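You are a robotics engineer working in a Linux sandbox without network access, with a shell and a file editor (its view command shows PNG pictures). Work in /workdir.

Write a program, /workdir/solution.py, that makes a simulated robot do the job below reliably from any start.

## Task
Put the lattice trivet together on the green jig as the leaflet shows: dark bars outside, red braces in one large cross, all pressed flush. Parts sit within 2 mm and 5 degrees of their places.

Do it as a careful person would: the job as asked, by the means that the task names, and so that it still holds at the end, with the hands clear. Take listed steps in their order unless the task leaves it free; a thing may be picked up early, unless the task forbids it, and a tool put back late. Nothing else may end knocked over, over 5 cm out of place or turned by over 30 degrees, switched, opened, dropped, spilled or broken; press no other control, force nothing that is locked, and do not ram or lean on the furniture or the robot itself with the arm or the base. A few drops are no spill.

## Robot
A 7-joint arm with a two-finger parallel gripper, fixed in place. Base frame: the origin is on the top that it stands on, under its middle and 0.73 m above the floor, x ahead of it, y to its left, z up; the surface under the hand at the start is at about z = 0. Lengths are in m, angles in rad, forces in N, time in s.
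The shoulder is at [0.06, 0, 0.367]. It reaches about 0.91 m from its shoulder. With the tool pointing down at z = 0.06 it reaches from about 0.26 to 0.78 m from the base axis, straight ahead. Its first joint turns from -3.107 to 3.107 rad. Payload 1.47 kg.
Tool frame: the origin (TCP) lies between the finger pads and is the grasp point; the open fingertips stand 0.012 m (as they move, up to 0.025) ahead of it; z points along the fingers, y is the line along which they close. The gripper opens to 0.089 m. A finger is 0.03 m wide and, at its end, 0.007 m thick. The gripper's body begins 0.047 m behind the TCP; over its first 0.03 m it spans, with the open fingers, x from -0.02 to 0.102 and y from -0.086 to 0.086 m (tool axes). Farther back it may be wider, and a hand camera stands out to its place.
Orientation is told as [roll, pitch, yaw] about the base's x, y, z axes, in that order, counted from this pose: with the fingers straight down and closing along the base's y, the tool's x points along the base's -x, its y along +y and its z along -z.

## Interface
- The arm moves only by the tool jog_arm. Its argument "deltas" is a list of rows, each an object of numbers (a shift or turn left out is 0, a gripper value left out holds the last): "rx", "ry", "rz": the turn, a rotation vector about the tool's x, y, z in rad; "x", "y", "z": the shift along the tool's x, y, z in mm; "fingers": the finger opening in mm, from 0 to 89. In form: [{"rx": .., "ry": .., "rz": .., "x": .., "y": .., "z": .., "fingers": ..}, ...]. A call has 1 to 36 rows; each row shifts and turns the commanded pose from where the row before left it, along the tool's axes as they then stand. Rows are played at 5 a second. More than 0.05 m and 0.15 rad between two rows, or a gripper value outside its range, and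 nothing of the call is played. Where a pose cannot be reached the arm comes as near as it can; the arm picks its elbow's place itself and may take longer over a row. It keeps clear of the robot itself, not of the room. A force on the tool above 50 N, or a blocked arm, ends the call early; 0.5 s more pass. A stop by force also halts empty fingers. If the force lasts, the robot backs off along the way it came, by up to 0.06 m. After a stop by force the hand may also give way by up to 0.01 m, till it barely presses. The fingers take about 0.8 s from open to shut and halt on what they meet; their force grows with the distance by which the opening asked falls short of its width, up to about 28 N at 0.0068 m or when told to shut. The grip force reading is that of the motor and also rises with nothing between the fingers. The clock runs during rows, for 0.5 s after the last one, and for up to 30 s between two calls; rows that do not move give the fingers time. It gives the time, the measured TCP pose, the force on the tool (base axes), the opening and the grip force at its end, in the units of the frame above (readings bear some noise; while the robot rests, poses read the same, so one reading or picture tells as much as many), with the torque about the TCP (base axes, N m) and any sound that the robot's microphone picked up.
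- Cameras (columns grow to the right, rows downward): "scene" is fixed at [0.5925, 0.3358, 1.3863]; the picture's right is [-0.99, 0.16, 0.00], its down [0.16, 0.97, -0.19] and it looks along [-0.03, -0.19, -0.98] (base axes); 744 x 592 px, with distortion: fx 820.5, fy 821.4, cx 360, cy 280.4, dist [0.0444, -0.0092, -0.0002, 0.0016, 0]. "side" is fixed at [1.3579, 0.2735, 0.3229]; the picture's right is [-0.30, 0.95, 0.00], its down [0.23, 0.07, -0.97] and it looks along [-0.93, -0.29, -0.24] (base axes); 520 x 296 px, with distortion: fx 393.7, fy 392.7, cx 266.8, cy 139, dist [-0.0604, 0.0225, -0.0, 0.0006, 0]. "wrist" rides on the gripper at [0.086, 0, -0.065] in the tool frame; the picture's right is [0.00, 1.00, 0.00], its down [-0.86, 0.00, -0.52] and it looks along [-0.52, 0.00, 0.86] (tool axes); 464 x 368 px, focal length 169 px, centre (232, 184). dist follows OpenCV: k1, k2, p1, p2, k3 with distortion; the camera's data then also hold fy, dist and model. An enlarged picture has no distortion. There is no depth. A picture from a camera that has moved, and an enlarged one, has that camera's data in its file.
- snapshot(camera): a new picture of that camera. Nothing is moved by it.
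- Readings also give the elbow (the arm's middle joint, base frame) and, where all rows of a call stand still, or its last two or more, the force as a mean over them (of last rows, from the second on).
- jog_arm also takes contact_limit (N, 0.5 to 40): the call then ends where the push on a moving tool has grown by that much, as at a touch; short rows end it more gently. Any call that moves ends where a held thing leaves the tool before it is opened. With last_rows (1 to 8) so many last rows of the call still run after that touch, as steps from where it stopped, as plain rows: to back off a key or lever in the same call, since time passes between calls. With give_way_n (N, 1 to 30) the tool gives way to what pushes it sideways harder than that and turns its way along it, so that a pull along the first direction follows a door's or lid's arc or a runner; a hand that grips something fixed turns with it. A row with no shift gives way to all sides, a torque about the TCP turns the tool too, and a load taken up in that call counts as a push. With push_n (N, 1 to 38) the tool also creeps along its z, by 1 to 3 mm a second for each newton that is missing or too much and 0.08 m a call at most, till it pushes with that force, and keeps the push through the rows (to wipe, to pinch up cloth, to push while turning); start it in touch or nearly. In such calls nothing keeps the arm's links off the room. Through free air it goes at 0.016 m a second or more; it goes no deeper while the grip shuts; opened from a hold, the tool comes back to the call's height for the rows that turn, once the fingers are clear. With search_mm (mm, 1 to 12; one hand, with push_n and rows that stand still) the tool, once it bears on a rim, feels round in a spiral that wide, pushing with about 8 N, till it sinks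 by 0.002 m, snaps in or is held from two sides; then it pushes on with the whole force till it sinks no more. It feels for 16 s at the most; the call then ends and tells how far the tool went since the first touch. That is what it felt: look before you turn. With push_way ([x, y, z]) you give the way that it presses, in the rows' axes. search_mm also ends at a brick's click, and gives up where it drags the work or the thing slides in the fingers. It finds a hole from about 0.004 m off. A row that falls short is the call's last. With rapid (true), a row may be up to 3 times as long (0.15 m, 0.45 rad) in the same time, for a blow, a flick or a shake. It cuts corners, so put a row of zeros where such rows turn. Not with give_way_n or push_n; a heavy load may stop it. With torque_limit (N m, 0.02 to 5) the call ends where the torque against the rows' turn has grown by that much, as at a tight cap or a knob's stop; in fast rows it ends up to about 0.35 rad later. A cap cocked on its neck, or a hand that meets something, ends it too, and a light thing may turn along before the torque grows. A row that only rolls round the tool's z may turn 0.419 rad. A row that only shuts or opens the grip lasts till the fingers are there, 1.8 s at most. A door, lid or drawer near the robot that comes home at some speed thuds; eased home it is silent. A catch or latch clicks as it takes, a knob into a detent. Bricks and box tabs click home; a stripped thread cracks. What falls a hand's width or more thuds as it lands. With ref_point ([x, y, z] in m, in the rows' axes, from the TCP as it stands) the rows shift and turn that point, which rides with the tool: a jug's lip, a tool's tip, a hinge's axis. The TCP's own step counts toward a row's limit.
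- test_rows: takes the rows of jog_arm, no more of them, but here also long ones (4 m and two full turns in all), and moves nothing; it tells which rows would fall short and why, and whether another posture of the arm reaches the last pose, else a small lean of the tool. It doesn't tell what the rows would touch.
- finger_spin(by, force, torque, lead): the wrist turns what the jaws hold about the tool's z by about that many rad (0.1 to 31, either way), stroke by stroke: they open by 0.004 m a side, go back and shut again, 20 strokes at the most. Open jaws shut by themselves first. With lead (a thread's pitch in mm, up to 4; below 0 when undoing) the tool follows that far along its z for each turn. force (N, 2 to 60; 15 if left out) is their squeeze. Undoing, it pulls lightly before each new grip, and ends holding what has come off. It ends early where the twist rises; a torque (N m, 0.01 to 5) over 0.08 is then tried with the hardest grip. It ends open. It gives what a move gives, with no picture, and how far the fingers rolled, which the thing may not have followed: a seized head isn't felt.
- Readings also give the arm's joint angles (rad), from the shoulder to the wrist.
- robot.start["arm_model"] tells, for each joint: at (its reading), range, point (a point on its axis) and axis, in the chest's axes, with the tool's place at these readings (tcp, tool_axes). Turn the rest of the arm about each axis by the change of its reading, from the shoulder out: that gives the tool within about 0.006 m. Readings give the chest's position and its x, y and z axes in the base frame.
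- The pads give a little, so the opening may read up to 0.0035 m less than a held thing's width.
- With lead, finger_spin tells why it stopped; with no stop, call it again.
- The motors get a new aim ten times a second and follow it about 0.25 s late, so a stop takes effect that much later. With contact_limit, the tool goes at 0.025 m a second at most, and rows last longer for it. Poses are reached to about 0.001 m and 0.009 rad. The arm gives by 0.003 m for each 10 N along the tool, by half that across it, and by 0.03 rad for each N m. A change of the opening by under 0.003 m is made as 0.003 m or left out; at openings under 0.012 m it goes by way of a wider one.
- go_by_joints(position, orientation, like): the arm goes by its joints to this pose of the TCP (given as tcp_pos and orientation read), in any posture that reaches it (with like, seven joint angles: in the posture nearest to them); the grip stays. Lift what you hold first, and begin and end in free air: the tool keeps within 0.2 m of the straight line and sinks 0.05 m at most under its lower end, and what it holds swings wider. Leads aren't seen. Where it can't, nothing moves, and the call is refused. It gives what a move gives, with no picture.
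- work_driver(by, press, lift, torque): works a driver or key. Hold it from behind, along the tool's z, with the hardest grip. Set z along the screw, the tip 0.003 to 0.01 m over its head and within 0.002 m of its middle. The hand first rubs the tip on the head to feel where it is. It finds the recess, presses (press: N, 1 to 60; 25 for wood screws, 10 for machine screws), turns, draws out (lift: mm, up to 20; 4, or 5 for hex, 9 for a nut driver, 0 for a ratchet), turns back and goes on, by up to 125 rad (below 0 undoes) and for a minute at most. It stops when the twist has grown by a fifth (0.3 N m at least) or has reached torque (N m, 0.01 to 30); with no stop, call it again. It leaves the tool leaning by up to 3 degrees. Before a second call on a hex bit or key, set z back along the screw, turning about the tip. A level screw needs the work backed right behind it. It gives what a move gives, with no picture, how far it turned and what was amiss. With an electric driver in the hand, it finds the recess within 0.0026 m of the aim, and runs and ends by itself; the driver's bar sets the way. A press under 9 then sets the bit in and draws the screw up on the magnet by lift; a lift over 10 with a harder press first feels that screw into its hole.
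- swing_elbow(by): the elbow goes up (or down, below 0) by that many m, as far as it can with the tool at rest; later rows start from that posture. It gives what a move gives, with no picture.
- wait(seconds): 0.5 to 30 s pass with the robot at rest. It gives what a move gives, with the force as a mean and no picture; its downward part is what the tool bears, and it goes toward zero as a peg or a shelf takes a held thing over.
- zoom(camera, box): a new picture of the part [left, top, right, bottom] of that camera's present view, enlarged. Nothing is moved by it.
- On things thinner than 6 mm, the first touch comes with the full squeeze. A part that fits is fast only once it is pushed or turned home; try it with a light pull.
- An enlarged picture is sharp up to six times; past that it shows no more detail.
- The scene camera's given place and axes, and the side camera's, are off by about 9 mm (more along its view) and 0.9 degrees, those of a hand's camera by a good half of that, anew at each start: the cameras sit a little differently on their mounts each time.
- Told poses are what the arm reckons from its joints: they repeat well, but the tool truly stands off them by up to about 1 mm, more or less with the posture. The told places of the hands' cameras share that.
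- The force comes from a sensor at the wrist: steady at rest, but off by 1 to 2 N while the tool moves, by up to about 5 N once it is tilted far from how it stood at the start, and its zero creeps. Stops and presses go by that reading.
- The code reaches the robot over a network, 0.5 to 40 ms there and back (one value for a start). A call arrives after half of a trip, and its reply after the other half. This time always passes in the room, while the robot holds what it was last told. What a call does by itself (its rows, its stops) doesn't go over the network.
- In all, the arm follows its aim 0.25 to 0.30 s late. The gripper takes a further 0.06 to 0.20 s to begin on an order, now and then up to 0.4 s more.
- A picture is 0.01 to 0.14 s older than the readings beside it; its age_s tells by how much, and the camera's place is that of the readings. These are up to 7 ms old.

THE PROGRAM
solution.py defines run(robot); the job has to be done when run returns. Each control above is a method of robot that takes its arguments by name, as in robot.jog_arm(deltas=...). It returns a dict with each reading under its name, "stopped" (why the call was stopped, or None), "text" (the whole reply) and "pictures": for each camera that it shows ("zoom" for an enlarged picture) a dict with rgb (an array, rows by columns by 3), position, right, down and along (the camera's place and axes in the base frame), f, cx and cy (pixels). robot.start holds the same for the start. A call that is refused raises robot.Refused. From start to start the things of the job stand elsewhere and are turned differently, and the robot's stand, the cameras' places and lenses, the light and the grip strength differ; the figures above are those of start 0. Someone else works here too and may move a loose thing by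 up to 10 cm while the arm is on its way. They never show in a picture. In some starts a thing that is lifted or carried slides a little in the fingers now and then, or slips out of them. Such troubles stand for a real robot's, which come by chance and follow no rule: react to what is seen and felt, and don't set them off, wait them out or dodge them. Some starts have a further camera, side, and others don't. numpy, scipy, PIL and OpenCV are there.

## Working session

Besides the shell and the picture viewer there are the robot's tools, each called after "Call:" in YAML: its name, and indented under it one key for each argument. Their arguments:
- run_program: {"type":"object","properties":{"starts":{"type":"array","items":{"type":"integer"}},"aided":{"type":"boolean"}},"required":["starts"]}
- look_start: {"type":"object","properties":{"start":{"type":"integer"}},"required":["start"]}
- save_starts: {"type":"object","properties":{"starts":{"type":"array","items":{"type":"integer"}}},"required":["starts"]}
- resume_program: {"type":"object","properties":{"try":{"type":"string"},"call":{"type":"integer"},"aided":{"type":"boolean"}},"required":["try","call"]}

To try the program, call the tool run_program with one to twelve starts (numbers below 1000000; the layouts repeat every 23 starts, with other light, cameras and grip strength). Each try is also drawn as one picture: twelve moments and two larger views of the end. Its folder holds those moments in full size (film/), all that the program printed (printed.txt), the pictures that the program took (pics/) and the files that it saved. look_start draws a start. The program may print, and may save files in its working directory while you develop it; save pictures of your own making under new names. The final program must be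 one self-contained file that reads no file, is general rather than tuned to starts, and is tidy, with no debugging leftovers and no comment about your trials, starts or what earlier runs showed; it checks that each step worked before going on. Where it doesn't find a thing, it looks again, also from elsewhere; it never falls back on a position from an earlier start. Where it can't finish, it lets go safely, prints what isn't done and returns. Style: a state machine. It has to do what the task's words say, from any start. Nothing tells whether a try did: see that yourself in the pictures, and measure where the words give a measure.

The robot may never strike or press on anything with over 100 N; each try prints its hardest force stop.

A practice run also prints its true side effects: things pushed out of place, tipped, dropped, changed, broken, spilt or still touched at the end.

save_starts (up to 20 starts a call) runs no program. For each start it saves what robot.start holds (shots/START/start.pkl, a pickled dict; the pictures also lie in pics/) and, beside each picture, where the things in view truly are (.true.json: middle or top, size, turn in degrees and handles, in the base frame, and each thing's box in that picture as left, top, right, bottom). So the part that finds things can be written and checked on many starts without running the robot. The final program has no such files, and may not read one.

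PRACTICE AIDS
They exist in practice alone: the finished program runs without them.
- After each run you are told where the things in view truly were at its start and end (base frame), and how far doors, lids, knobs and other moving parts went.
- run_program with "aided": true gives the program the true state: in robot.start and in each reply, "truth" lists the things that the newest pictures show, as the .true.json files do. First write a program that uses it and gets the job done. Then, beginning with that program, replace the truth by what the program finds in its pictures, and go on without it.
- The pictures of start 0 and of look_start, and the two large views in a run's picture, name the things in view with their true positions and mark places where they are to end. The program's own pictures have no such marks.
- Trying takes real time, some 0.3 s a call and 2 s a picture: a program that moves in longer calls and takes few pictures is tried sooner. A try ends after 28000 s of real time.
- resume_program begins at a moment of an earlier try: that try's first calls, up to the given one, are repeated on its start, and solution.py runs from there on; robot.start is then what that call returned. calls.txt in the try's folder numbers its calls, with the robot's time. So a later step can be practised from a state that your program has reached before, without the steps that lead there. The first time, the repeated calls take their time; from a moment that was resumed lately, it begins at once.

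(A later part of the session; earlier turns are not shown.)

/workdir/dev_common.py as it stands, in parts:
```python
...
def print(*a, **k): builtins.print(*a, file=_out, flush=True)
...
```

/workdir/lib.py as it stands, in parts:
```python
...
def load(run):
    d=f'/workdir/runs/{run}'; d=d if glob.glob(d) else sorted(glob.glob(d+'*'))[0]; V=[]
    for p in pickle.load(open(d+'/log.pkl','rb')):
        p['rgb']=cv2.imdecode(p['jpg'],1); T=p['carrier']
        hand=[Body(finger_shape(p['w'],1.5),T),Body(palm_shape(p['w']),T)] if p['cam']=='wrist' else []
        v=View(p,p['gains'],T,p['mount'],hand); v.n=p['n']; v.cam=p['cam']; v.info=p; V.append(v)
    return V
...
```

```bash
cd /workdir && cat src/4_bench.py
```

```text
# ---------------------------------------------------------------- what is on the bench

COLOURS = ('dark', 'light', 'red')
TRAVEL_OPENING = 24.0
HIGH = 350.0
MARGIN, LEAST_MARGIN = 5.0, -1.0    # to the leaflet's shape, which is oversize


def square(middle, reach, z=0.0):
    return np.array([(middle[0] + x, middle[1] + y, z) for x in (-reach, reach) for y in (-reach, reach)])


def section(body, start, end):
    """The corners of a body's box between two places along it."""
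    _, width, height = body.shape.size / 2
    return apply(body.pose, box(start, end, -width, width, -height, height).reshape(-1, 3))


def sweep(stops, step):
    """Poses a row apart on a way that runs through polar stops."""
    path = []
    for a, b in zip(stops, stops[1:]):
        change = b - a
        length = norm(change[:3] * (1, max(a[0], b[0]), 1))
        count = int(np.ceil(max(length / step, (abs(change[1] + change[3]) + norm(change[4:])) / 0.13) - 1e-6))
        path += [from_polar(*(a + change * (i + 1) / count)) for i in range(count)]
    return path


class Bench:
    """Finds the jig, the leaflet and the parts, and moves the hand among them."""

    def __init__(self, arm):
        self.arm = arm
        self.jig = None
        self.furniture = [Body(STAND, np.eye(4))]
        self.loose, self.placed = [], []
        self.scene_views, self.stray_eyes = [], []
        self.parkings = 0
        self.margin = MARGIN

    @property
    def ground(self):
        return self.jig.place[2] - PLATE[2]

    def is_on_table(self, part):
        beside_jig = np.abs(apply(inverse(self.jig.pose), part.place)[:2]) > PLATE[:2] / 2
        return lowest([part]) < self.ground + 3 and beside_jig.any()

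    def is_clear(self, bodies, extra=0.0):
        """Whether the bodies keep off the robot's stand and the leaflet."""
        stand, *beside = self.furniture
        margin = self.margin + extra
        return clearance(bodies, [stand], MARGIN + 1) > MARGIN and clearance(bodies, beside, margin + 1) > margin

    def solids(self, without=None):
        return [body for body in [self.jig] + self.placed + self.loose if body is not without]

    def obstacles(self, without=None):
        return self.solids(without) + self.furniture

    def over_jig(self, z, roll=0.0, back=0.0):
        radius, azimuth = polar(self.jig.pose @ DOWN)[:2]
        return from_polar(radius, azimuth, z, roll) @ frame((-back, 0, 0))

    def route(self, goal, held=None, then=()):
        """A free way to a pose, as low as the things on the bench allow; `held` is in the tool frame."""
        opening = max(round(self.arm.width), TRAVEL_OPENING)

        def movers(pose):
            return hand_at(pose, opening) + ([held.at(pose @ held.pose)] if held else [])

        def is_free(pose):
            return in_reach(pose, FULL_STRETCH) and self.is_clear(movers(pose))

        if not is_free(goal):
            return None
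        tops = [self.jig.place[2] + HEIGHT] + [part.corners[:, 2].max() for part in self.loose]
        floor = max(tops) + (9 if held else 13)
        start, end, hub = polar(self.arm.aim), polar(goal), polar(self.over_jig(0))
        for height in (0, 120, 190, 270, HIGH):
            a, b = start.copy(), end.copy()
            a[2] = max(height, a[2] + max(0, floor - lowest(movers(self.arm.aim))))
            b[2] = max(height, b[2] + max(0, floor - lowest(movers(goal))))
            over = [np.r_[hub[:2], max(a[2], b[2]), roll, 0, 0] for roll in (a[3], b[3])]
            for stops in ([], [np.r_[b[:3], a[3], b[4:]]], [np.r_[a[:3], b[3], a[4:]]], over):
                stops = [a, *stops, b]
                across = sweep(stops, 16 if held else 40)
                if all(is_free(pose) and lowest(movers(pose)) > floor - 3 for pose in across):
                    up, down = sweep([start, a], 16), sweep([b, end], 16)
                    path = up + up[-1:] + across + across[-1:] * bool(down) + down + [goal]
                    follows, arrives = self.arm.try_out(path + list(then))
                    if follows or not arrives:
                        return path if follows else None
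        return None

    def go(self, goal, held=None):
        path = self.route(goal, held)
        if path is None:
            raise Setback('there is no free way')
        self.arm.travel(*path, step=45.0)

    def untwist(self, held=None):
        """Bring a twisted arm back to its plain posture, high over the bench."""
        if not self.arm.twisted:
            return
        azimuth = polar(self.over_jig(0))[1]
        plain = from_polar(360, azimuth, HIGH)
        for pose in (plain, from_polar(360, azimuth, HIGH, polar(self.arm.aim)[3]), from_polar(440, azimuth, 250)):
            path = self.route(pose, held)
            if path:
                self.arm.travel(*path, step=45.0)
                break
        else:
            self.arm.move(shifted(self.arm.aim, (0, 0, HIGH - self.arm.aim[2, 3])))
        if self.arm.twisted:
            self.arm.straighten(plain)

    def find_jig_from_afar(self):
        arm = self.arm
        radius, azimuth, _, roll, _, _ = polar(arm.pose)
        arm.travel(from_polar(radius, azimuth, HIGH, roll))
        for swing in (0.0, 0.5, -0.5, 1.0):
            if swing:
                arm.straighten(from_polar(330, azimuth + swing, HIGH))
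            self.scene_views = [arm.look('scene')]
            pose = find_jig(self.scene_views[0], PLATE[2])
            if pose is not None:
                self.jig = Body(JIG, pose, 'green')
                return
        raise Setback('the jig is not in sight')

    def measure_jig(self):
        """Feel the jig's height, then fit its pose and the hand camera's mount to views from all round."""
        arm = self.arm
        arm.straighten(self.over_jig(HIGH, back=40))
        arm.travel(self.over_jig(200, back=40), opening=TRAVEL_OPENING)
        view = arm.look('wrist')
        view.gains = arm.gains['wrist'] = white_balance(view.raw)
        pose = find_jig(view, self.jig.place[2])
        if pose is None:
            raise Setback('the hand camera does not see the jig')
        self.jig.pose = pose
        arm.travel(self.over_jig(PLATE[2] + tip_length(0) + 18), opening=0.0)
        if arm.move(shifted(arm.aim, (0, 0, -33)), step=1.0, rest=0, contact_limit=4):
            raise Setback('the jig was not felt')
        self.jig.pose[2, 3] = arm.pose[2, 3] - tip_length(0)
        views = []
        for roll, z in ((0.0, 150), (1.5, 120), (-1.5, 120)):
            arm.travel(shifted(arm.aim, (0, 0, 20)), self.over_jig(z, roll, back=20), opening=TRAVEL_OPENING)
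            views += [arm.look('wrist', square(apply(self.jig.pose, (x, y, 0)), 40, self.jig.place[2]))
                      for x in (-80, 80) for y in (-70, 70)]
        support = fit(views, [self.jig], [], (10, 10, 0.1, 0.001, 0.001, 0.05), (10, 6, 3, 2, 1.2, 0.8, 0.8),
                      (5, 5, 5, 0.015, 0.015, 0.015))
        print('    jig', support, self.jig.place, turn_of(self.jig.pose), (views[0].mount - arm.told_mount)[:3, 3], turn_of(inverse(arm.told_mount) @ views[0].mount))  # DEV
        if support < 0.4:
            raise Setback('the jig does not match its pictures')
        arm.mount = views[0].mount

    def align_scene_camera(self):
        """Correct the fixed camera by the jig, and find the leaflet in its pictures."""
        arm = self.arm
        radius, azimuth = polar(self.over_jig(0))[:2]
        arm.travel(self.over_jig(HIGH))
        for swing in (0.7, -0.7):
            arm.travel(*sweep([polar(arm.aim), np.array([300, azimuth + swing, HIGH, 0, 0, 0])], 40), step=45.0)
            self.scene_views.append(arm.look('scene'))
        poses = [pose for pose in (find_jig(view, self.jig.place[2]) for view in self.scene_views) if pose is not None]
        seen = self.jig.at(poses[-1])
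        if abs(wrap(heading_of(seen.pose) - heading_of(self.jig.pose))) > np.pi / 2:
            seen.pose = seen.pose @ level(0, 0, 0, np.pi)
        s = fit(self.scene_views, [seen], [], (8, 8, 12, 0.008, 0.008, 0.03), (8, 5, 3, 2, 2))
        print('    scene', s, seen.place - self.jig.place, turn_of(inverse(seen.pose) @ self.jig.pose))  # DEV
        arm.scene_error = self.jig.pose @ inverse(seen.pose) @ arm.scene_error
        for view in self.scene_views:
            view.carrier = arm.scene_error
        leaflet = find_leaflet(self.scene_views, self.jig, self.ground)
        if leaflet is None:
            raise Setback('the leaflet is not in sight')
        self.furniture += [leaflet, Body(BEHIND_LEAFLET, leaflet.pose)]

    def note_parts(self, views, middle, reach):
        """Forget the parts that the views show to be gone and add those that are new."""
        def is_gone(part):
            half = 0.4 * part.shape.size[0]
            spots = [(x, y, 0) for x in np.linspace(-half, half, 9) for y in range(-10, 11, 4)]
            return share(views, apply(part.flat, spots), BARE) > 0.85

        def is_same(part, pose):
            along, across, _ = np.abs(apply(inverse(part.flat), pose[:3, 3]))
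            return along < 0.3 * part.shape.size[0] and across < 11

        self.loose = [part for part in self.loose if not is_gone(part)]
        for colour in COLOURS:
            for pose in find_parts(views, colour, middle, reach, self.ground + HEIGHT / 2, self.furniture[:2], [self.jig]):
                if not any(part.colour == colour and is_same(part, pose) for part in self.loose):
                    self.loose.append(Body(PLAIN_BRACE if colour == 'red' else BAR, pose, colour))

    def survey(self):
        """Move the arm aside, each time to another place, and look over the bench with the fixed camera."""
        radius, azimuth = polar(self.over_jig(0))[:2]
        leaflet_side = np.sign(wrap(polar(self.furniture[1].pose @ DOWN)[1] - azimuth))
        swing = (-0.9, 0.7, -0.4, 0.3)[self.parkings % 4] * leaflet_side
        self.parkings += 1
        self.go(from_polar(300, np.clip(azimuth + swing, -1.9, 1.9), HIGH))
        self.scene_views = [self.arm.look('scene', square(self.jig.place + (x, y, 0), 250))
                            for x in (-250, 250) for y in (-250, 250)]
        self.note_parts(self.scene_views, self.jig.place, 560)

    def scan(self):
        """Look over the bench with the hand camera, for what the fixed camera misses."""
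        azimuth = polar(self.over_jig(0))[1]
        for roll, swing in product((0.0, 2.3), (-0.8, 0.0, 0.8)):
            path = self.route(from_polar(480, azimuth + swing, 300, roll))
            if path:
                self.arm.travel(*path, step=45.0, opening=TRAVEL_OPENING)
                middle = self.arm.pose[:3, 3] * (1, 1, 0)
                views = [self.arm.look('wrist', square(middle + (x, y, 0), 150)) for x in (-140, 140) for y in (-140, 140)]
                self.note_parts(views, middle, 290)

    def side_view(self, part, tried, wide=False):
        """The way to a pose from which the hand camera sees a part's side and, if `wide`, the space about it."""
        arm, options, scale = self.arm, [], 1.7 if wide else 1.0
        now, azimuth = polar(arm.aim), polar(part.flat @ DOWN)[1]
        tangent = np.array([np.sin(azimuth), -np.cos(azimuth), 0])
        for eighths, side, along, lean in product(range(8), (-100, 100, -70, 70), (0, -45, 45), (0, 0.3, 0.6, -0.4)):
            eye = apply(part.flat, scale * np.array([along, side, 150]))
            pose = frame(turn=lean * tangent) @ level(0, 0, 0, heading_of(part.pose) + eighths * np.pi / 4) @ DOWN
            pose[:3, 3] = eye - pose[:3, :3] @ arm.mount[:3, 3]
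            if in_reach(pose):
                radius, _, _, roll, _, _ = polar(pose)
                cost = (15 * abs(roll - now[3]) + 10 * abs(roll) + 25 * bool(eighths % 4) + 0.3 * abs(along)
                        - abs(side) + 100 * abs(lean) + max(0, 270 - radius)
                        + sum(max(0, 150 - norm(eye - old) / scale) for old in tried))
                options.append((cost, pose))
        points = apply(part.pose, part.shape.points[::3])
        about = ground_grid(part.place, 112, 32, part.place[2]).reshape(-1, 3) + (16, 16, 0) if wide else points
        for most_hidden in (0.1, 0.5, np.inf):
            for _, pose in sorted(options, key=lambda option: option[0]):
                lens = arm.lens('wrist', pose)
                covers = self.furniture[:2] + ([] if wide else self.solids(part))
                if lens.sees(points).all() and 1 - lens.sees(about, covers).mean() < most_hidden:
                    path = self.route(pose)
                    if path:
                        return path
        raise Setback('a part cannot be seen from the side')

    def close_ups(self, part):
        half = part.shape.size[0] / 2
        ends = [(-half, 0), (0, half)] if part.shape is BAR else [(-half, half)]
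        return [self.arm.look('wrist', section(part, *end), 16) for end in ends]

    def inspect(self, part):
        """Look at a part from the side, to tell its shape and pose. False if it is there but stays unclear."""
        tried = []
        while len(tried) < 2:
            self.arm.travel(*self.side_view(part, tried), step=45.0, opening=TRAVEL_OPENING)
            views = self.close_ups(part) + [self.arm.look('wrist', square(part.place, 100))]
            tried.append(views[0].eye)
            self.note_parts(views, part.place, 170)
            if part not in self.loose:
                return True
            for other in self.loose:
                if other is not part and not other.known and 0 < clearance([part], [other], 60) < 60:
                    self.refit(views, other, 8)
            found = identify(views, part, self.solids(part), self.ground)
            if found:
                self.replace(part, found)
                return True
        return False

    def replace(self, rough, found):
        """List a part in place of its rough sighting, and of any other sighting of it."""
        self.loose = [found] + [part for part in self.loose if part is not rough and (
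            part.colour != found.colour or found.distance(part.place[None])[0] > 2)]

    def locate_stray(self, rough):
        """Look from three sides for a part that may lie on other things. Gives it, or None."""
        self.forget(rough)
        found = None
        for wide, border in ((True, 160 - rough.shape.size[0] / 2), (False, 30)):
            views, guess = [], found or rough
            for _ in range(3):
                path = self.side_view(guess, self.stray_eyes[-4:], wide)
                self.arm.travel(*path, step=45.0, opening=TRAVEL_OPENING)
                views.append(self.arm.look('wrist', guess.corners, border))
                self.stray_eyes.append(views[-1].eye)
            found = find_stray(views, guess, self.solids(), self.ground) or found
            if found is None:
                return None
        self.replace(rough, found)
        return found

    def forget(self, part):
        self.loose = [other for other in self.loose if other is not part]

    def refit(self, views, part, reach):
        """Bring a loose part's pose up to date, if the views show it near where it was."""
        moved, others = part.at(part.pose), self.solids(part)
        reaches = [r for r in (8, 5, 3, 1.5, 1, 0.8) if r <= reach]
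        support = fit(views, [moved], others, lying_spread(part.pose, reach, 0.01 * reach), reaches)
        wrong = mismatch(views, moved, others)
        print('    refit', part.colour, round(support, 2), round(wrong, 3), round(end_support(views, moved, others), 2), moved.place - part.place)  # DEV
        if support < 0.35 or wrong > (0.2 if end_support(views, moved, others) > 0.4 else 0.03):
            return False
        part.pose = moved.pose
        return True

    def is_in_place(self, part):
        """Whether the hand camera sees a part on the jig where it should be."""
        self.arm.set_fingers(TRAVEL_OPENING)
        seen = part.at(part.pose)
        return self.refit(self.close_ups(part), seen, 3) and norm(seen.corners - part.corners).max() < 4
```

```bash
cd /workdir && cat src/6_fit.py && cat t17.py t14.py ed.py build.py
```

```text
# ---------------------------------------------------------------- fitting a part

@dataclass
class Step:
    name: str
    part: Body
    entry: float
    depth: float


def leaflet_steps():
    """The parts in the leaflet's order: each in the jig's frame, with the height at which it
    enters its place and how far the fingers may reach down its sides."""
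    steps = []
    for layer, heading, side_up, entry, depth in (('lower', 0, np.eye(4), 6, 10), ('upper', np.pi / 2, DOWN, HEIGHT, 7.5)):
        for colour, line in zip(('dark', 'dark', 'light', 'light'), LINES[[0, 3, 1, 2]]):
            pose = level(0, 0, HEIGHT / 2, heading) @ frame((0, line, 0)) @ side_up
            steps.append(Step(f'{layer} {colour} bar', Body(BAR, pose, colour, True), entry, depth))
    for name, heading, side_up in (('lower', np.pi / 4, np.eye(4)), ('upper', -np.pi / 4, DOWN)):
        pose = level(0, 0, HEIGHT / 2, heading) @ side_up
        steps.append(Step(f'{name} middle brace', Body(NOTCHED_BRACE, pose, 'red', True), HEIGHT, 6.0))
    for x, y in product((-PITCH, PITCH), repeat=2):
        pose = level(x, y, HEIGHT / 2, np.arctan2(y, x))
        steps.append(Step('corner brace', Body(PLAIN_BRACE, pose, 'red', True), HEIGHT, 6.0))
    return steps


def lie_of(part, wanted):
    """How a part of the wanted kind lies: 'right', 'side' or 'upside down'. None for any other part."""
    if not (part.known and part.colour == wanted.colour and part.shape is wanted.shape):
        return None
    upright = part.pose[2, 2] * wanted.pose[2, 2]
    if abs(upright) < 0.7:
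        return 'side'
    return 'right' if upright > 0 or part.shape is PLAIN_BRACE else 'upside down'


class Fitter:
    """Sets the held part into its place on the jig and presses it home."""

    def __init__(self, arm, bench, handler):
        self.arm, self.bench, self.handler = arm, bench, handler

    def release_height(self, seat):
        """How far above its seat the part is let go: the fingers cannot open inside a cell."""
        held, bench = self.handler.held, self.bench
        if held.shape is BAR:
            return 0.0
        fingers = Body(finger_shape(18), bench.jig.pose @ seat @ inverse(held.pose))
        return bench.jig.place[2] + HEIGHT + 1.0 - lowest([fingers])

    def seats(self, step):
        """The ways round in which the part can go to its place as it is held, in the jig's frame."""
        held, bench = self.handler.held, self.bench
        if abs(held.pose[0, 0]) < 0.9 or abs(held.pose[0, 3]) > 12:
            return []
        seat = step.part.pose @ (np.eye(4) if self.handler.carried.pose[2, 2] * step.part.pose[2, 2] > 0 else DOWN)
        found = []
        for seat in (seat, seat @ HALF_TURN):
            height = self.release_height(seat)
            tool = shifted(bench.jig.pose @ seat @ inverse(held.pose), (0, 0, height))
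            room = clearance([Body(finger_shape(20), tool)], [bench.jig] + bench.placed, 2)
            if height < 10.5 and room > 0.5 and -tool[2, 2] > np.cos(0.15) and in_reach(tool):
                found.append((abs(polar(tool)[3]), seat))
        return [seat for _, seat in sorted(found, key=lambda entry: entry[0])]

    def carry_over(self, step):
        """Bring the part over its place. Gives its seat, or None if it is not held well for that."""
        held, bench = self.handler.held, self.bench
        for seat in self.seats(step):
            tool = bench.jig.pose @ seat @ inverse(held.pose)
            path = bench.route(shifted(tool, (0, 0, step.entry + 6)), held, then=[tool])
            if path:
                self.arm.travel(*path, step=45.0)
                return seat
        return None

    def sight(self, seat):
        """Measure the held part and the lattice in the same pictures; gives the tool's pose with the part seated."""
        arm, bench, handler = self.arm, self.bench, self.handler
        part = handler.carried
        views = bench.close_ups(part) + [arm.look('wrist', square(part.place, 70, bench.jig.place[2]))]
        handler.measure_held(views)
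        lattice = [body.at(body.pose) for body in [bench.jig] + bench.placed]
        support = fit(views, lattice, [handler.carried] + bench.loose, (1, 1, 0.3, 0.001, 0.001, 0.003), (2, 1.2, 0.8, 0.8))
        d = inverse(bench.jig.pose) @ lattice[0].pose  # DEV
        print('    lattice', round(support, 2), d[:3, 3], 1000 * turn_of(d))  # DEV
        return lattice[0].pose @ seat @ inverse(handler.held.pose)

    def insert(self, step, seat):
        """Lower the part into its place; False if it does not go in."""
        arm = self.arm
        tool = self.sight(seat)
        release = self.release_height(seat)
        arm.settle(shifted(tool, (0, 0, step.entry + 3)))
        e = inverse(tool) @ arm.pose  # DEV
        print('    err', e[:3, 3], 1000 * turn_of(e), 'release', release)  # DEV
        if self.feel_in(tool[2, 3] + release, 0.0 if release else 2.5):
            return True
        arm.travel(shifted(tool, (0, 0, step.entry + 6)), step=4.0)
        return False

    def feel_in(self, goal, overshoot):
        """Lower the tool to a height. Where the part bears on a rim, go the way that the rim pushes it,
        or else try beside that place."""
        arm = self.arm
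        first, zero = arm.aim, arm.force
        beside = [(0.8, 0), (-0.8, 0), (0, 0.7), (0, -0.7), (1.6, 0), (-1.6, 0)]
        for attempt in range(10):
            arm.move(shifted(arm.aim, (0, 0, goal - overshoot - arm.aim[2, 3])), step=1.0, contact_limit=4)
            touch = arm.pose[2, 3]
            print('    above', touch - goal, (inverse(first) @ arm.pose)[:2, 3], (inverse(first) @ arm.aim)[:2, 3])  # DEV
            if touch - goal < (1.3 if attempt < 3 else 4.3):
                return True
            arm.move(shifted(arm.aim, (0, 0, -2)), step=1.0, rest=3)
            push = (arm.force - zero) * (1, 1, 0)
            print('      push', arm.pose[2, 3] - goal, (inverse(first) @ arm.pose)[:2, 3], (arm.force - zero) @ first[:3, :3])  # DEV
            if norm(push) > 0.8:
                aside = shifted(arm.aim, push / norm(push) * min(0.9, 0.3 + 0.2 * norm(push)))
            elif arm.pose[2, 3] < touch - 1.4:
                continue
            elif beside:
                aside = first @ frame((*beside.pop(0), 0))
            else:
                break
            aside = shifted(aside, (0, 0, touch + 1.5 - aside[2, 3]))
            arm.move(shifted(arm.aim, (0, 0, 3)), aside, step=3.0, rest=0)
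        return False

    def flush_pose(self, spot):
        """The tool's pose with the shut fingertips resting on the finished lattice, along a spot's x."""
        flush = level(*spot[:2, 3], self.bench.jig.place[2] + HEIGHT + tip_length(0), heading_of(spot))
        return min((flush @ DOWN, flush @ HALF_TURN @ DOWN), key=lambda pose: (not in_reach(pose), self.arm.gap(pose)))

    def press(self, spot):
        """Press on the lattice with the shut fingertips, harder if need be; tells whether it is flush there."""
        arm, tool = self.arm, self.flush_pose(spot)
        if arm.gap(tool) > 40:
            self.bench.go(shifted(tool, (0, 0, 30)))
        for force in (12, 28):
            arm.travel(shifted(tool, (0, 0, 13)), opening=0.0, rest=5)
            arm.move(shifted(tool, (0, 0, -3 - force / 3)), step=1.5, contact_limit=force)
            proud = arm.pose[2, 3] - tool[2, 3]
            print('    proud', force, proud)  # DEV
            if proud < 1.3:
                break
        arm.travel(shifted(tool, (0, 0, 30)), step=10.0)
        return -1.9 < proud < 1.3

    def press_all(self):
        """Press on the ends of the bars and on the braces that are in; tells whether all is flush."""
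        spots = []
        for part in self.bench.placed:
            for along in (LINES[0], LINES[-1]) if part.shape is BAR else (0,):
                spot = part.pose @ frame((along, 0, 0))
                if all(norm((spot - other)[:3, 3]) > 10 for other in spots):
                    spots.append(spot)
        return all(map(self.press, spots))

    def square_up(self):
        """Pinch each bar where it should lie: that draws a lattice that rides on the jig's teeth over its slots."""
        arm, bench, opening = self.arm, self.bench, 32
        for part in bench.placed:
            tool = shifted(self.flush_pose(part.pose), (0, 0, -5))
            if part.shape is BAR and clearance([Body(finger_shape(opening), tool)], bench.solids(), 3) > 2:
                bench.go(shifted(tool, (0, 0, 25)))
                arm.set_fingers(opening)
                if arm.move(tool, step=2.0, contact_limit=4):
                    arm.move(opening=0.0, rest=1)
                self.handler.let_go(opening)
exec(open('lib.py').read())
import re
for d in sorted(glob.glob('runs/0[12][0-9]_*')):
    if d<'runs/017': continue
    try: L=open(d+'/log.txt').read().split('\n')
    except: continue
    for i,l in enumerate(L):
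        if l.startswith('    grasp ['):
            p=np.array(l[l.index('[')+1:l.index(']')].split(),float)
            if p[0]<235:
                pose=from_polar(*p); axis=pose[:3,2]; o=(pose[:3,3]-SHOULDER)*(1,1,0); o-=axis*(o@axis); w=pose[:3,3]-247*axis-76*o/norm(o)
                out='';qs=[]
                for m in L[i+1:i+16]:
                    if m.startswith('Setback'): out=m[9:50];break
                    if m.startswith('STATE'): break
                    q=re.search(r'q \[(.*?)\]',m)
                    if q: qs.append(q.group(1))
                c=clearance(hand_at(pose,22),[Body(STAND,np.eye(4))],60)
                print(d[5:],p.round(2),'wd %d stand %d'%(norm(w-SHOULDER),c),l[l.rindex('[')+1:].split()[0],'q',' '.join(qs[1].split()) if len(qs)>1 else '',out)
exec(open('lib.py').read())
import types
def rebuild(run,n):
    c=checks(run)[n]
    arm=Arm.__new__(Arm); vars(arm).update(c['arm']); arm.try_out=lambda p:(True,True)
    bench=Bench(arm); vars(bench).update({k:v for k,v in c['bench'].items() if not(isinstance(v,str))}); bench.arm=arm
    return arm,bench,Handler(arm,bench)
if __name__=='__main__':
    arm,bench,h=rebuild('023_start55',547)
    for p in bench.loose: print(p.colour,p.place,np.degrees(heading_of(p.pose)),p.known)
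    print('jig',bench.jig.place,'leaflet',bench.furniture[1].place,np.degrees(heading_of(bench.furniture[1].pose)))
    part=[p for p in bench.loose if p.known and p.place[1]<-660][0]
    G=list(grasps(part,6.0,(bench.ground,bench.jig.place[2]+16)))
    print(len(G),'in reach')
    R=[g for g in G if h.may_work(g,part)]; print(len(R),'roomy')
    for g in G[:6]: print(polar(g.pose),clearance(hand_at(g.pose,g.opening),bench.furniture[1:],100),clearance(hand_at(g.pose,g.opening),bench.solids(part),100))
    K=list(rakes(part)); print(len(K),'rakes',sum(h.has_room(k[0],0,part) for k in K))
    s=h.way_out(part); print('way',s)
    T=list(touches(part)); print(len(T),'touches',sum(h.has_room(shifted(t,(0,0,1)),0,part) for t in T))
def sub(f,a,b,n=1):
    f='/workdir/src/'+f if not f.startswith('/') else f
    s=open(f).read(); assert s.count(a)>=1,(f,a); open(f,'w').write(s.replace(a,b) if n==0 else s.replace(a,b,n))
G,V,A,B,H,F,J='1_geometry.py 2_vision.py 3_arm.py 4_bench.py 5_hand.py 6_fit.py 7_job.py'.split()
import glob,sys,pickle,zlib,base64
# build.py [dev] [tail.py] [RUN:CALL]
s=''.join(open(f).read() for f in sorted(glob.glob('/workdir/src/[1-8]_*.py')))
if len(sys.argv)>1:
    s+=open('/workdir/dev_common.py').read()
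    for a in sys.argv[1:]:
        if a.endswith('.py'): s+=open(a).read()
        elif ':' in a:
            run,n=a.split(':'); c=pickle.load(open(glob.glob(f'/workdir/runs/{run}*')[0]+'/check.pkl','rb'))[int(n)]
            s+='\nRESUME=%r\n'%base64.b64encode(zlib.compress(pickle.dumps((int(n),c)))).decode()
else: s=''.join(l for l in s.splitlines(True) if '# DEV' not in l)
open('/workdir/solution.py','w').write(s.rstrip()+'\n'); compile(s,'s','exec'); print(len(s.split('\n')),'lines')
```

```bash
cd /workdir && cat dev_common.py; python3 t17.py 2>&1 | head -80; grep -n "" runs/028_start50/log.txt | sed -n '/STATE take 5/,+40p' | head -80
```

```text
# ======== DEV
import pickle, time, io, base64, zlib, traceback
np.set_printoptions(precision=3, suppress=True, linewidth=200)
SHAPES = dict(BAR=BAR, PLAIN_BRACE=PLAIN_BRACE, NOTCHED_BRACE=NOTCHED_BRACE, JIG=JIG, LEAFLET=LEAFLET, STAND=STAND, BEHIND_LEAFLET=BEHIND_LEAFLET)
import builtins
_out = open('log.txt', 'w')
def print(*a, **k): builtins.print(*a, file=_out, flush=True)
def say(*a): print(*a); builtins.print(*a)
def freeze(o):
    if isinstance(o, Shape): return ('@shape', next((k for k, v in SHAPES.items() if v is o), 'BAR'))
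    if isinstance(o, Body): return ('@body', freeze(o.shape), o.pose, o.colour, o.known)
    if isinstance(o, list): return [freeze(x) for x in o if not isinstance(x, View)]
    if isinstance(o, dict): return {k: freeze(x) for k, x in o.items()}
    return o if isinstance(o, (np.ndarray, int, float, str, type(None), np.floating, np.integer)) else '@skip'
def thaw(o):
    if isinstance(o, tuple): return SHAPES[o[1]] if o[0] == '@shape' else Body(thaw(o[1]), *o[2:])
    if isinstance(o, list): return [thaw(x) for x in o]
    if isinstance(o, dict): return {k: thaw(x) for k, x in o.items() if not (isinstance(x, str) and x == '@skip')}
    return o
CHECK = {}
def checkpoint(job):
    n = job.arm.robot.n
    CHECK[n] = {k: freeze({a: b for a, b in vars(o).items() if a != 'first_pictures'}) for k, o in (('arm', job.arm), ('bench', job.bench))}
    CHECK[n]['first'] = {k: dict({a: b for a, b in p.items() if a != 'rgb'}, shape=p['rgb'].shape) for k, p in job.arm.first_pictures.items()}
    print('CHECKPOINT', n)
class Spy:
    def __init__(s, robot, verbose=True):
        s.r = robot; s.start = robot.start; s.Refused = robot.Refused; s.n = 0; s.verbose = verbose; s.pics = 0; s.t = 0
    def __getattr__(s, name):
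        def call(**kw):
            s.n += 1
            r = getattr(s.r, name)(**kw)
            if name == 'zoom': s.pics += 1
            if 'tcp_pos' in r: s.t = r['time_s']; s.last = r
            if s.verbose and name == 'test_rows' and 'fall short' in r['text']: print('   #%d test' % s.n, r['text'][:200].replace('\n', ' | '))
            if s.verbose and 'tcp_pos' in r:
                extra = {k: v for k, v in kw.items() if k not in ('deltas', 'like', 'position', 'orientation')}
                snd = {k: v for k, v in r.items() if k not in ('stopped', 'text', 'time_s', 'tcp_pos', 'orientation', 'wrist_force', 'moment', 'width', 'grasp_force', 'joint angles', 'elbow', 'chest position', 'chest axes', 'pictures') and 'joints allow' not in k and 'stopped in' not in k}
                print('   #%d %s n%d' % (s.n, name[:3], len(kw.get('deltas', []))), extra or '', (1000 * np.array(r['tcp_pos'])).round(1), 'F', r['wrist_force'], 'w', round(1000 * r['width'], 1), 'M', r['moment'], 'q', np.round(r['joint angles'], 1), 't', r['time_s'], (r['stopped'] or '').replace('the force on the tool changed by as much as was asked; the commanded pose now lies on the row\'s line, as far along as the tool got', 'touch'), snd or '')
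            return r
        return call
LOG = []
_look = Arm.look
def look(self, camera, *a, **k):
    v = _look(self, camera, *a, **k)
    LOG.append(dict(cam=camera, n=self.robot.n, jpg=cv2.imencode('.png', v.raw)[1], gains=v.gains, f=v.f, cx=v.centre[0] + .5, cy=v.centre[1] + .5, carrier=v.carrier.copy(), mount=v.mount.copy(), w=round(self.width)))
    return v
Arm.look = look
def save_log(): pickle.dump(LOG, open('log.pkl', 'wb')); pickle.dump(CHECK, open('check.pkl', 'wb'))

RESUME = None
def make_job(robot):
    robot = Spy(robot)
    if RESUME is None:
        job = Job(robot); return job, job.calibrate
    n, c = pickle.loads(zlib.decompress(base64.b64decode(RESUME))); robot.n = n
    start = dict(robot.wait(seconds=0.5)); start['pictures'] = {k: dict(p, rgb=np.full(p['shape'], (90, 110, 130), np.uint8)) for k, p in c['first'].items()}
    robot.start = start; job = Job(robot)
    vars(job.arm).update(thaw(c['arm'])); vars(job.bench).update(thaw(c['bench']))
    return job, job.survey
def run(robot):
    t0 = time.time(); job, state = make_job(robot); r = job.arm.robot
    try: main(job, state)
    except Exception: say(traceback.format_exc()[-700:])
    save_log()
    say('placed', len(job.bench.placed), 'real %d cpu %d calls %d pics %d t %d' % (time.time() - t0, time.process_time(), r.n, r.pics, r.t))
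def main(job, state): job.work(state)
017_start25 [216.5    0.07  31.14  -0.7    0.     0.  ] wd 166 stand 60 -3. q -0. 0.3 0.1 3. 0.2 -0.2 0.6 
017_start26 [181.44   0.76  29.25  -2.23   0.12   0.15] wd 168 stand 5 -3. q 0.3 0.3 0.4 3. 0.3 -0. 1.9 
017_start26 [219.17   0.33  33.23   1.26  -0.     0.  ] wd 167 stand 60 3. q -0.3 0.4 0.2 2.8 -1.8 0.1 0.1 
017_start26 [188.76   0.35  33.36   1.22  -0.     0.  ] wd 142 stand 41 52. q -0.4 0.4 0.3 2.9 -2.1 0.1 0.4 
017_start26 [156.11  -0.71  32.08   0.19  -0.02   0.13] wd 138 stand 9 -18.841 q 1.5 -0.3 -2.6 3. -1.6 0.2 1. 
017_start27 [126.97   0.09  30.4   -1.6    0.01   0.28] wd 146 stand 7 -3. q  the part is not where it was.
017_start27 [128.4    0.18  30.24  -1.69   0.04   0.28] wd 147 stand 6 -70. q 0.1 0.2 0.1 3.1 0. 0.1 1.6 
017_start27 [227.6    0.12  33.22   1.36  -0.     0.  ] wd 174 stand 60 3. q -0.4 0.4 0.2 2.8 -1.7 0.1 -0. 
017_start27 [188.86   0.24  33.28   1.37   0.    -0.  ] wd 142 stand 46 26. q -0.5 0.4 0.3 2.9 -2. 0.1 0.2 
017_start29 [214.53   0.02  31.35  -0.82   0.     0.  ] wd 164 stand 60 -3. q  the part is not where it was.
017_start29 [187.22   0.34  31.3   -1.13   0.     0.  ] wd 142 stand 38 -26. q 1.8 -0.8 -2.1 3. -1.9 0.7 2.3 
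017_start29 [220.17  -0.78  34.96   0.93   0.    -0.  ] wd 167 stand 22 -0. q -0.7 0.3 -0.2 3. -0.3 -0.2 -0.7 
017_start29 [194.35   0.8   34.86  -1.36   0.     0.  ] wd 145 stand 10 -0. q 0.2 0.3 0.2 2.8 -2. 0.1 3. 
017_start34 [190.22   0.35  34.     1.22   0.    -0.  ] wd 142 stand 42 3. q -0.3 0.4 0.3 2.8 -2. 0.1 0.4 
017_start46 [160.55   0.66  30.83   1.03   0.15   0.24] wd 171 stand 6 -26. q 0.1 0.3 0.4 3. 0.1 0.1 -1.3 the part has slipped out of the fingers.
017_start46 [203.26   0.85  29.94   0.97   0.11   0.16] wd 188 stand 6 26. q 0.4 0.3 0.3 3. -0.2 0. -1. 
020_start49 [181.87   0.74  29.74  -2.2    0.11   0.15] wd 169 stand 7 -3. q 0.4 0.3 0.4 3. 0.8 0. 1.5 
020_start49 [219.24   0.32  33.97   1.28   0.    -0.  ] wd 167 stand 60 3. q -0.3 0.4 0.3 2.8 -1.8 0.1 0.1 
020_start49 [189.19   0.34  33.94   1.24   0.    -0.  ] wd 142 stand 41 52. q 0.8 0.4 -0.7 3.1 -0.8 -0.3 -0.6 
020_start49 [155.49  -0.72  32.84   0.2   -0.03   0.13] wd 136 stand 10 -18.841 q 0.7 -0.8 -2.1 3. -1.7 0.8 0.9 
020_start51 [217.62  -0.44  31.13  -1.12   0.     0.  ] wd 167 stand 60 -3. q -0.5 0.3 0.1 3. 0.2 -0.2 1. 
020_start54 [161.07   0.53  29.79   0.72  -0.01   0.16] wd 149 stand 8 88.473 q 0.5 0.3 -0.3 3. -1. -0. 0. 
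020_start54 [195.79   0.07  33.43   1.49   0.    -0.  ] wd 147 stand 58 3. q 0.3 0.3 -0.4 3.1 -0.5 -0.3 -1.2 
020_start54 [192.53  -0.72  34.84   0.52  -0.     0.  ] wd 144 stand 22 0. q -0.5 0.3 -0.4 3.1 -0.4 -0.3 -0.2 
020_start55 [192.09   0.22  33.15   0.42   0.    -0.  ] wd 144 stand 40 52. q 1.7 -0.7 -2.1 2.9 -1.9 0.6 0.8 
020_start55 [197.44  -0.64  32.97   1.48   0.    -0.  ] wd 149 stand 22 3. q -0.4 0.3 -0.4 3.1 -0.4 -0.3 -1.1 the fingers met something on their way do
020_start55 [192.28  -0.16  32.36   0.92  -0.38  -0.08] wd 172 stand 47 92.007 q 0.4 0.3 -0.4 2.9 -1.7 0.3 1. 
020_start55 [190.79  -0.52  33.24   1.28   0.    -0.  ] wd 143 stand 27 26. q 0.1 0.5 -0.8 3. -1. -0.4 -0.4 
021_start48 [216.72   0.07  31.14  -0.72   0.     0.  ] wd 166 stand 60 -3. q -0.1 0.3 0.2 3. 0.3 -0.2 0.5 
021_start50 [127.85   0.15  31.67   1.49   0.02   0.28] wd 146 stand 6 3. q 0.2 0.2 0. 3.1 0.3 0.1 -1.7 the fingers met something on their way do
021_start50 [127.48   0.1   31.67  -1.6    0.01   0.29] wd 146 stand 7 -3. q -0.2 0.2 0.1 3.1 -0.5 0.1 1.9 the fingers met something on their way do
021_start50 [128.78  -0.08  31.66  -1.42  -0.04   0.28] wd 147 stand 8 -26. q 0. 0.2 -0.1 3.1 -0.3 0.1 1.7 the fingers met something on their way do
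021_start50 [128.66  -0.08  31.67   1.72  -0.04   0.28] wd 146 stand 8 -26. q 0.4 0.2 -0.2 3.1 0.7 0.1 -2.1 
021_start50 [228.16   0.13  33.73   1.37   0.     0.  ] wd 174 stand 60 3. q 0.4 0.4 -0.5 2.9 -1. -0.2 -0.6 
021_start50 [188.9    0.24  34.26   1.38   0.     0.  ] wd 141 stand 46 26. q -0.3 0.3 0.2 2.8 -2.1 0.1 0.3 
021_start54 [161.68   0.55  29.59   0.7   -0.17   0.2 ] wd 166 stand 4 90.988 q  the part is not where it was.
021_start54 [181.36  -1.22  31.55  -0.72   0.09   0.1 ] wd 155 stand 9 -88.655 q -1.2 0.3 0.2 2.9 1.4 0. -0.5 
021_start54 [193.06  -1.16  33.33  -0.55  -0.     0.  ] wd 145 stand 16 -86. q -0.8 0.3 -0.4 3.1 -0.5 -0.3 0.9 
021_start54 [196.03   0.07  33.85   1.49  -0.     0.  ] wd 147 stand 58 3. q 1.6 0.6 -1. 2.9 1.9 0.6 -2.7 
021_start54 [192.58  -0.72  34.84   0.52  -0.     0.  ] wd 144 stand 22 0. q 0.9 0.7 -1. 2.9 1.9 0.6 -1.7 
021_start55 [192.06   0.22  33.15   0.42   0.     0.  ] wd 144 stand 40 52. q -0.2 0.4 0.1 2.8 -2.1 0. 1.3 
021_start55 [197.43  -0.64  33.15   1.48   0.     0.  ] wd 149 stand 22 3. q -0.5 0.3 -0.2 3.1 -0.2 -0.3 -1.3 
021_start55 [194.08  -0.2   33.29   1.     0.    -0.  ] wd 146 stand 48 86. q 1.3 0.6 -1. 2.9 1.9 0.5 -2.3 
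021_start55 [219.44  -1.67  34.67   0.87  -0.     0.  ] wd 166 stand 27 -0. q -1.8 0.3 0.3 3. 0.4 -0.2 -1.2 
021_start57 [197.82   0.46  34.01   1.1   -0.    -0.  ] wd 148 stand 40 26. q 0.1 0.4 0. 2.8 -2.1 0. 0.7 
023_start49 [185.62   0.76  32.28   0.91   0.12   0.15] wd 171 stand 7 3. q 0.4 0.3 0.4 3. 0.6 0.1 -1.5 
023_start49 [219.03   0.32  34.26   1.28  -0.    -0.  ] wd 166 stand 60 3. q 0.3 0.3 0. 3. 0. -0.2 -1.3 
023_start49 [189.03   0.34  34.16   1.24  -0.     0.  ] wd 141 stand 41 52. q 2. 0.7 -1. 2.9 1.9 0.6 -2.4 
023_start49 [155.66  -0.72  32.95   0.2   -0.03   0.13] wd 136 stand 10 -18.841 q 1.5 -0.3 -2.6 3. -1.6 0.2 1. 
023_start50 [127.32   0.15  31.11   1.49   0.02   0.28] wd 146 stand 6 3. q 0.3 0.2 0. 3.1 0.5 0.1 -1.8 the fingers met something on their way do
023_start50 [128.69  -0.08  31.67  -1.42  -0.04   0.28] wd 147 stand 8 -26. q -0.2 0.2 -0. 3.1 -0.6 0.1 1.9 
023_start50 [228.13   0.13  33.79   1.37   0.    -0.  ] wd 174 stand 60 3. q 0.4 0.4 -0.5 3. -0.8 -0.2 -0.7 
023_start50 [188.8    0.24  34.24   1.38   0.    -0.  ] wd 141 stand 46 26. q -0.2 0.3 0.1 2.8 -2.1 0. 0.4 
023_start52 [214.69   0.02  31.27  -0.81   0.     0.  ] wd 164 stand 60 -3. q 0.1 0.3 -0.1 3.1 -0.2 -0.2 0.9 
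023_start55 [208.46   0.26  33.14   0.39   0.    -0.  ] wd 158 stand 60 70. q 0.2 0.3 0.1 3.1 0.1 -0.2 -0.5 
023_start55 [197.22  -0.64  33.13   1.48   0.     0.  ] wd 149 stand 22 3. q -0.6 0.3 -0. 3.1 -0. -0.3 -1.5 
023_start55 [194.18  -0.2   33.24   1.     0.    -0.  ] wd 146 stand 48 86. q 0.2 0.4 -0.6 3.1 -0.8 -0.3 -0.4 
023_start55 [219.39  -1.68  34.65   0.87  -0.     0.  ] wd 166 stand 26 0. q -1.9 0.3 0.5 3. 0.7 -0.2 -1.4 
023_start57 [188.88   0.35  33.92   1.22  -0.    -0.  ] wd 141 stand 40 3. q -0.1 0.3 0.1 2.8 -2.2 0. 0.6 
023_start58 [206.83  -0.25  31.25  -0.67   0.    -0.  ] wd 157 stand 60 -52. q -0.6 0.4 0. 2.8 -2. 0. 2.4 
028_start46 [137.95   0.29  31.84  -1.73   0.03   0.19] wd 135 stand 5 -86. q 2. -0.5 -2.3 3. -1.6 0.4 2.7 
028_start48 [216.67   0.07  31.15  -0.72   0.     0.  ] wd 166 stand 60 -3. q  the part is not where it was.
028_start48 [187.84   0.14  30.7   -0.8   -0.    -0.  ] wd 143 stand 45 -52. q 1.5 -0.9 -2.1 3. -1.9 0.8 1.9 
028_start50 [127.     0.1   30.85  -1.6    0.01   0.29] wd 146 stand 6 -3. q -0. 0.2 0. 3.1 -0.3 0.1 1.8 
028_start51 [217.84  -0.44  31.12  -1.12   0.    -0.  ] wd 167 stand 60 -3. q -0.2 0.4 -0.4 3. -0.6 -0.2 1.6 
028_start52 [210.97   0.03  31.44   2.32   0.     0.  ] wd 161 stand 47 3. q 0. 0.3 0.1 3.1 0.1 -0.2 -2.4 
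028_start52 [219.04  -0.78  35.01   0.94   0.     0.  ] wd 166 stand 23 0. q -0.9 0.3 0.1 3. 0.2 -0.2 -1.1 
028_start52 [195.35   0.79  34.8   -1.34   0.    -0.  ] wd 146 stand 12 0. q 1.4 0.5 -0.8 3. -1.1 -0.4 2.2 
028_start54 [160.99   0.53  30.84   0.72  -0.01   0.16] wd 149 stand 8 88.581 q 0.6 0.3 -0.1 3.1 -0.2 -0.1 -0.6 
028_start54 [195.73   0.07  33.88   1.49   0.     0.  ] wd 147 stand 58 3. q 1.7 0.7 -1. 2.9 1.8 0.6 -2.7 
028_start54 [192.14  -0.73  34.8    0.52  -0.     0.  ] wd 144 stand 22 0. q 0.8 -0.7 -2.1 2.9 -1.9 0.6 0.7 
028_start55 [192.19   0.22  33.1    0.42   0.     0.  ] wd 145 stand 40 52. q 0.1 0.3 0.1 3.1 0.1 -0.3 -0.5 
028_start55 [197.04  -0.64  33.16   1.48   0.     0.  ] wd 148 stand 22 3. q -0. 0.5 -0.8 3. -1.1 -0.4 -0.6 
028_start55 [194.12  -0.2   33.09   1.    -0.     0.  ] wd 146 stand 48 86. q 0.3 0.4 -0.8 3. -1. -0.4 -0.2 
028_start55 [219.57  -1.68  34.57   0.87  -0.     0.  ] wd 167 stand 26 0. q -1.8 0.3 0.3 3. 0.4 -0.2 -1.2 
028_start57 [188.9    0.35  33.67   1.22  -0.    -0.  ] wd 142 stand 40 3. q 2. 0.7 -1. 2.9 1.9 0.6 -2.4 
393:STATE take 5
394:   #376 jog n31  [196.4  16.   61.3] F [-0.1, 0.4, 0.1] w 23.9 M [-0.04, -0.01, 0.02] q [-0.2 -0.   0.3  3.1  0.1  0.3  1.6] t 525.5  {'mean force': [-0.19, 0.6, 0.04]}
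395:    grasp [127.      0.099  30.847  -1.603   0.009   0.286] 24 [-3.    -5.855 22.894]
396:    refit dark 0.85 0.006 1.0 [ 0.399 -0.524  0.284]
397:   #379 jog n11  [191.3  11.7  47. ] F [-0.4, 0.5, 0.3] w 23.9 M [-0.07, -0.05, 0.02] q [-0.2  0.1  0.2  3.1 -0.2  0.2  1.7] t 528.6  {'mean force': [-0.3, 0.47, 0.24]}
398:   #380 jog n10 {'contact_limit': 6} [186.9  11.6  33.5] F [-0.4, 0.5, 0.4] w 23.9 M [-0.06, -0.06, 0.02] q [-0.   0.2  0.   3.1 -0.3  0.1  1.8] t 531.1  {'mean force': [-0.36, 0.48, 0.26]}
399:   #381 jog n1  [187.1  11.6  33.7] F [-0.2, 0.8, 1.7] w 12.7 M [-0.09, -0.02, -0.01] q [-0.   0.2  0.   3.1 -0.3  0.1  1.8] t 532.3  {'mean force': [-0.34, 0.4, 1.04]}
400:   #382 jog n7  [187.8  11.9  64. ] F [-0.3, 0.5, 0.0] w 12.7 M [-0.07, -0.04, 0.02] q [ 0.1 -0.  -0.   3.2  0.   0.3  1.6] t 534.8  {'mean force': [-0.4, 0.47, 0.02]}
401:    held same  0.68 0.73 0.25 ends 0.88 [-4.948 -0.184 21.172] d [-1.477 -0.184 -4.98 ] [  0.05   53.348 -13.769]
402:STATE insert 5
403:   #385 test would fall short: row 1, 2 (row 1: joint 4 at its end (1 is at the shoulder); short by 0.008 m and 0.0 rad; another posture of the arm reaches the last pose)
404:   #386 test would fall short: row 1 (row 1: joint 4 at its end (1 is at the shoulder); short by 0.008 m and 0.0 rad; another posture of the arm reaches the last pose)
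405:   #387 test would fall short: row 1, 2, 3, 4, 5, 6 (row 1: joint 4 at its end (1 is at the shoulder); short by 0.014 m and 0.0 rad; another posture of the arm reaches the last pose)
406:   #388 test would fall short: row 1, 2, 3, 4 (row 1: joint 4 at its end (1 is at the shoulder); short by 0.014 m and 0.0 rad; another posture of the arm reaches the last pose)
407:   #389 test would fall short: row 1, 2, 3 (row 1: joint 4 at its end (1 is at the shoulder); short by 0.014 m and 0.0 rad; another posture of the arm reaches the last pose)
408:   #390 test would fall short: row 1, 2, 3, 4, 5, 6, 7, 8, 9 (row 1: joint 4 at its end (1 is at the shoulder); short by 0.016 m and 0.0 rad; another posture of the arm reaches the last pose)
409:   #391 test would fall short: row 1, 2, 3, 4, 5, 6 (row 1: joint 4 at its end (1 is at the shoulder); short by 0.016 m and 0.0 rad; another posture of the arm reaches the last pose)
410:   #392 test would fall short: row 1, 2, 3, 4, 5, 6 (row 1: joint 4 at its end (1 is at the shoulder); short by 0.016 m and 0.0 rad; another posture of the arm reaches the last pose)
411:   #393 test would fall short: row 1, 2, 3, 4, 5, 6, 7, 8, 9, 10, 11, 12, 13 (row 1: joint 4 at its end (1 is at the shoulder); short by 0.016 m and 0.0 rad; another posture of the arm reaches the last pose)
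412:   #394 test would fall short: row 1, 2, 3, 4, 5, 6, 7, 8 (row 1: joint 4 at its end (1 is at the shoulder); short by 0.016 m and 0.0 rad; another posture of the arm reaches the last pose)
413:   #395 test would fall short: row 1, 2, 3, 4, 5, 6, 7 (row 1: joint 4 at its end (1 is at the shoulder); short by 0.016 m and 0.0 rad; another posture of the arm reaches the last pose)
414:   #396 test would fall short: row 1, 2, 3, 4, 5, 6, 7, 8, 9, 10, 11, 12, 13, 14 (row 1: joint 4 at its end (1 is at the shoulder); short by 0.016 m and 0.0 rad; another posture of the arm reaches the last pose)
415:   #397 test would fall short: row 1, 2, 3, 4, 5, 6, 7, 8, 9, 10 (row 1: joint 4 at its end (1 is at the shoulder); short by 0.016 m and 0.0 rad; another posture of the arm reaches the last pose)
416:   #398 test would fall short: row 1, 2, 3, 4, 5, 6, 7, 8, 9 (row 1: joint 4 at its end (1 is at the shoulder); short by 0.016 m and 0.0 rad; another posture of the arm reaches the last pose)
417:   #399 test would fall short: row 1 (row 1: joint 4 at its end (1 is at the shoulder); short by 0.008 m and 0.0 rad; another posture of the arm reaches the last pose)
418:   #400 test would fall short: row 1 (row 1: joint 4 at its end (1 is at the shoulder); short by 0.008 m and 0.0 rad; another posture of the arm reaches the last pose)
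419:   #401 test would fall short: row 1 (row 1: joint 4 at its end (1 is at the shoulder); short by 0.008 m and 0.0 rad; another posture of the arm reaches the last pose)
420:   #402 test would fall short: row 1 (row 1: joint 4 at its end (1 is at the shoulder); short by 0.008 m and 0.0 rad; another posture of the arm reaches the last pose)
421:   #403 test would fall short: row 1, 2, 3, 4 (row 1: joint 4 at its end (1 is at the shoulder); short by 0.014 m and 0.0 rad; another posture of the arm reaches the last pose)
422:   #404 test would fall short: row 1, 2, 3, 4 (row 1: joint 4 at its end (1 is at the shoulder); short by 0.014 m and 0.0 rad; another posture of the arm reaches the last pose)
423:   #405 test would fall short: row 1, 2, 3, 4 (row 1: joint 4 at its end (1 is at the shoulder); short by 0.014 m and 0.0 rad; another posture of the arm reaches the last pose)
424:   #406 test would fall short: row 1, 2, 3, 4 (row 1: joint 4 at its end (1 is at the shoulder); short by 0.014 m and 0.0 rad; another posture of the arm reaches the last pose)
425:   #407 test would fall short: row 1, 2, 3, 4, 5, 6, 7, 8 (row 1: joint 4 at its end (1 is at the shoulder); short by 0.016 m and 0.0 rad; another posture of the arm reaches the last pose)
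426:   #408 test would fall short: row 1, 2, 3, 4, 5, 6, 7, 8 (row 1: joint 4 at its end (1 is at the shoulder); short by 0.016 m and 0.0 rad; another posture of the arm reaches the last pose)
427:   #409 test would fall short: row 1, 2, 3, 4, 5, 6, 7, 8 (row 1: joint 4 at its end (1 is at the shoulder); short by 0.016 m and 0.0 rad; another posture of the arm reaches the last pose)
428:   #410 test would fall short: row 1, 2, 3, 4, 5, 6 (row 1: joint 4 at its end (1 is at the shoulder); short by 0.016 m and 0.0 rad; another posture of the arm reaches the last pose)
429:   #411 test would fall short: row 1, 2, 3, 4, 5, 6, 7, 8, 9, 10 (row 1: joint 4 at its end (1 is at the shoulder); short by 0.016 m and 0.0 rad; another posture of the arm reaches the last pose)
430:   #412 test would fall short: row 1, 2, 3, 4, 5, 6, 7, 8, 9, 10 (row 1: joint 4 at its end (1 is at the shoulder); short by 0.016 m and 0.0 rad; another posture of the arm reaches the last pose)
431:   #413 test would fall short: row 1, 2, 3, 4, 5, 6, 7, 8, 9, 10 (row 1: joint 4 at its end (1 is at the shoulder); short by 0.016 m and 0.0 rad; another posture of the arm reaches the last pose)
432:   #414 test would fall short: row 1, 2, 3, 4, 5, 6, 7, 8 (row 1: joint 4 at its end (1 is at the shoulder); short by 0.016 m and 0.0 rad; another posture of the arm reaches the last pose)
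433:   #415 test would fall short: row 1, 2, 3, 4, 5, 6, 7, 8, 9, 10, 11, 12 (row 1: joint 4 at its end (1 is at the shoulder); short by 0.016 m and 0.0 rad; another posture of the arm reaches the last pose)
```

```bash
cd /workdir && python3 -c "
import pickle
s=pickle.load(open('shots/0/start.pkl','rb'))
print(s['arm_model'])
"; ls; ls runs | tail -30
```

```text
{'at': [-0.07662, 0.09966, -0.3002, 2.11307, 0.03752, 0.93305, 2.74313], 'range': [[-3.05433, 3.05433], [-2.02458, 2.05949], [-3.05433, 3.05433], [-0.05236, 3.15905], [-3.05433, 3.05433], [-1.65806, 3.10669], [-3.05433, 3.05433]], 'point': [[0.06, 0.0, 0.0], [0.06, 0.0, 0.0], [0.089, -0.0022, 0.2916], [0.1376, -0.0215, 0.2866], [0.4351, -0.1432, 0.1451], [0.4351, -0.1432, 0.1451], [0.5052, -0.1726, 0.0481]], 'axis': [[0.0, 0.0, 1.0], [0.0765, 0.9971, 0.0], [0.0991, -0.0076, 0.995], [0.3665, 0.9299, -0.0294], [0.7412, -0.3109, -0.5949], [0.3873, 0.9219, 0.0007], [0.0008, 0.0004, -1.0]], 'slides': [False, False, False, False, False, False, False], 'tcp': [0.5053, -0.1726, -0.1017], 'tool_axes': [[-1.0, -0.0008, -0.0008], [-0.0008, 1.0, 0.0004], [0.0008, 0.0004, -1.0]]}
C0.pkl
base.py
build.py
cal.pkl
cal0.py
cal1.py
cal2.py
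colours.pkl
dev_a.py
dev_b.py
dev_c.py
dev_common.py
dev_d.py
ed.py
geo.py
lg.sh
lib.py
mont.py
pics
runs
shots
show.py
sm.py
solution.py
src
src_bak3
src_bak4
src_bak5
start0
t.py
t10.py
t11.py
t12.py
t13.py
t14.py
t15.py
t16.py
t17.py
t2.py
t3.py
t4.py
t5.py
t6.py
t7.py
t8.py
t9.py
tail_cycle.py
tail_drag.py
tail_drop.py
tail_drop2.py
tail_lift.py
tail_mend.py
tail_roll.py
021_start50
021_start53
021_start54
021_start55
021_start56
021_start57
022_start48
022_start55
023_start47
023_start49
023_start50
023_start52
023_start55
023_start56
023_start57
023_start58
024_start56
025_start56
026_start57
027_start57
028_start46
028_start48
028_start50
028_start51
028_start52
028_start53
028_start54
028_start55
028_start56
028_start57
```

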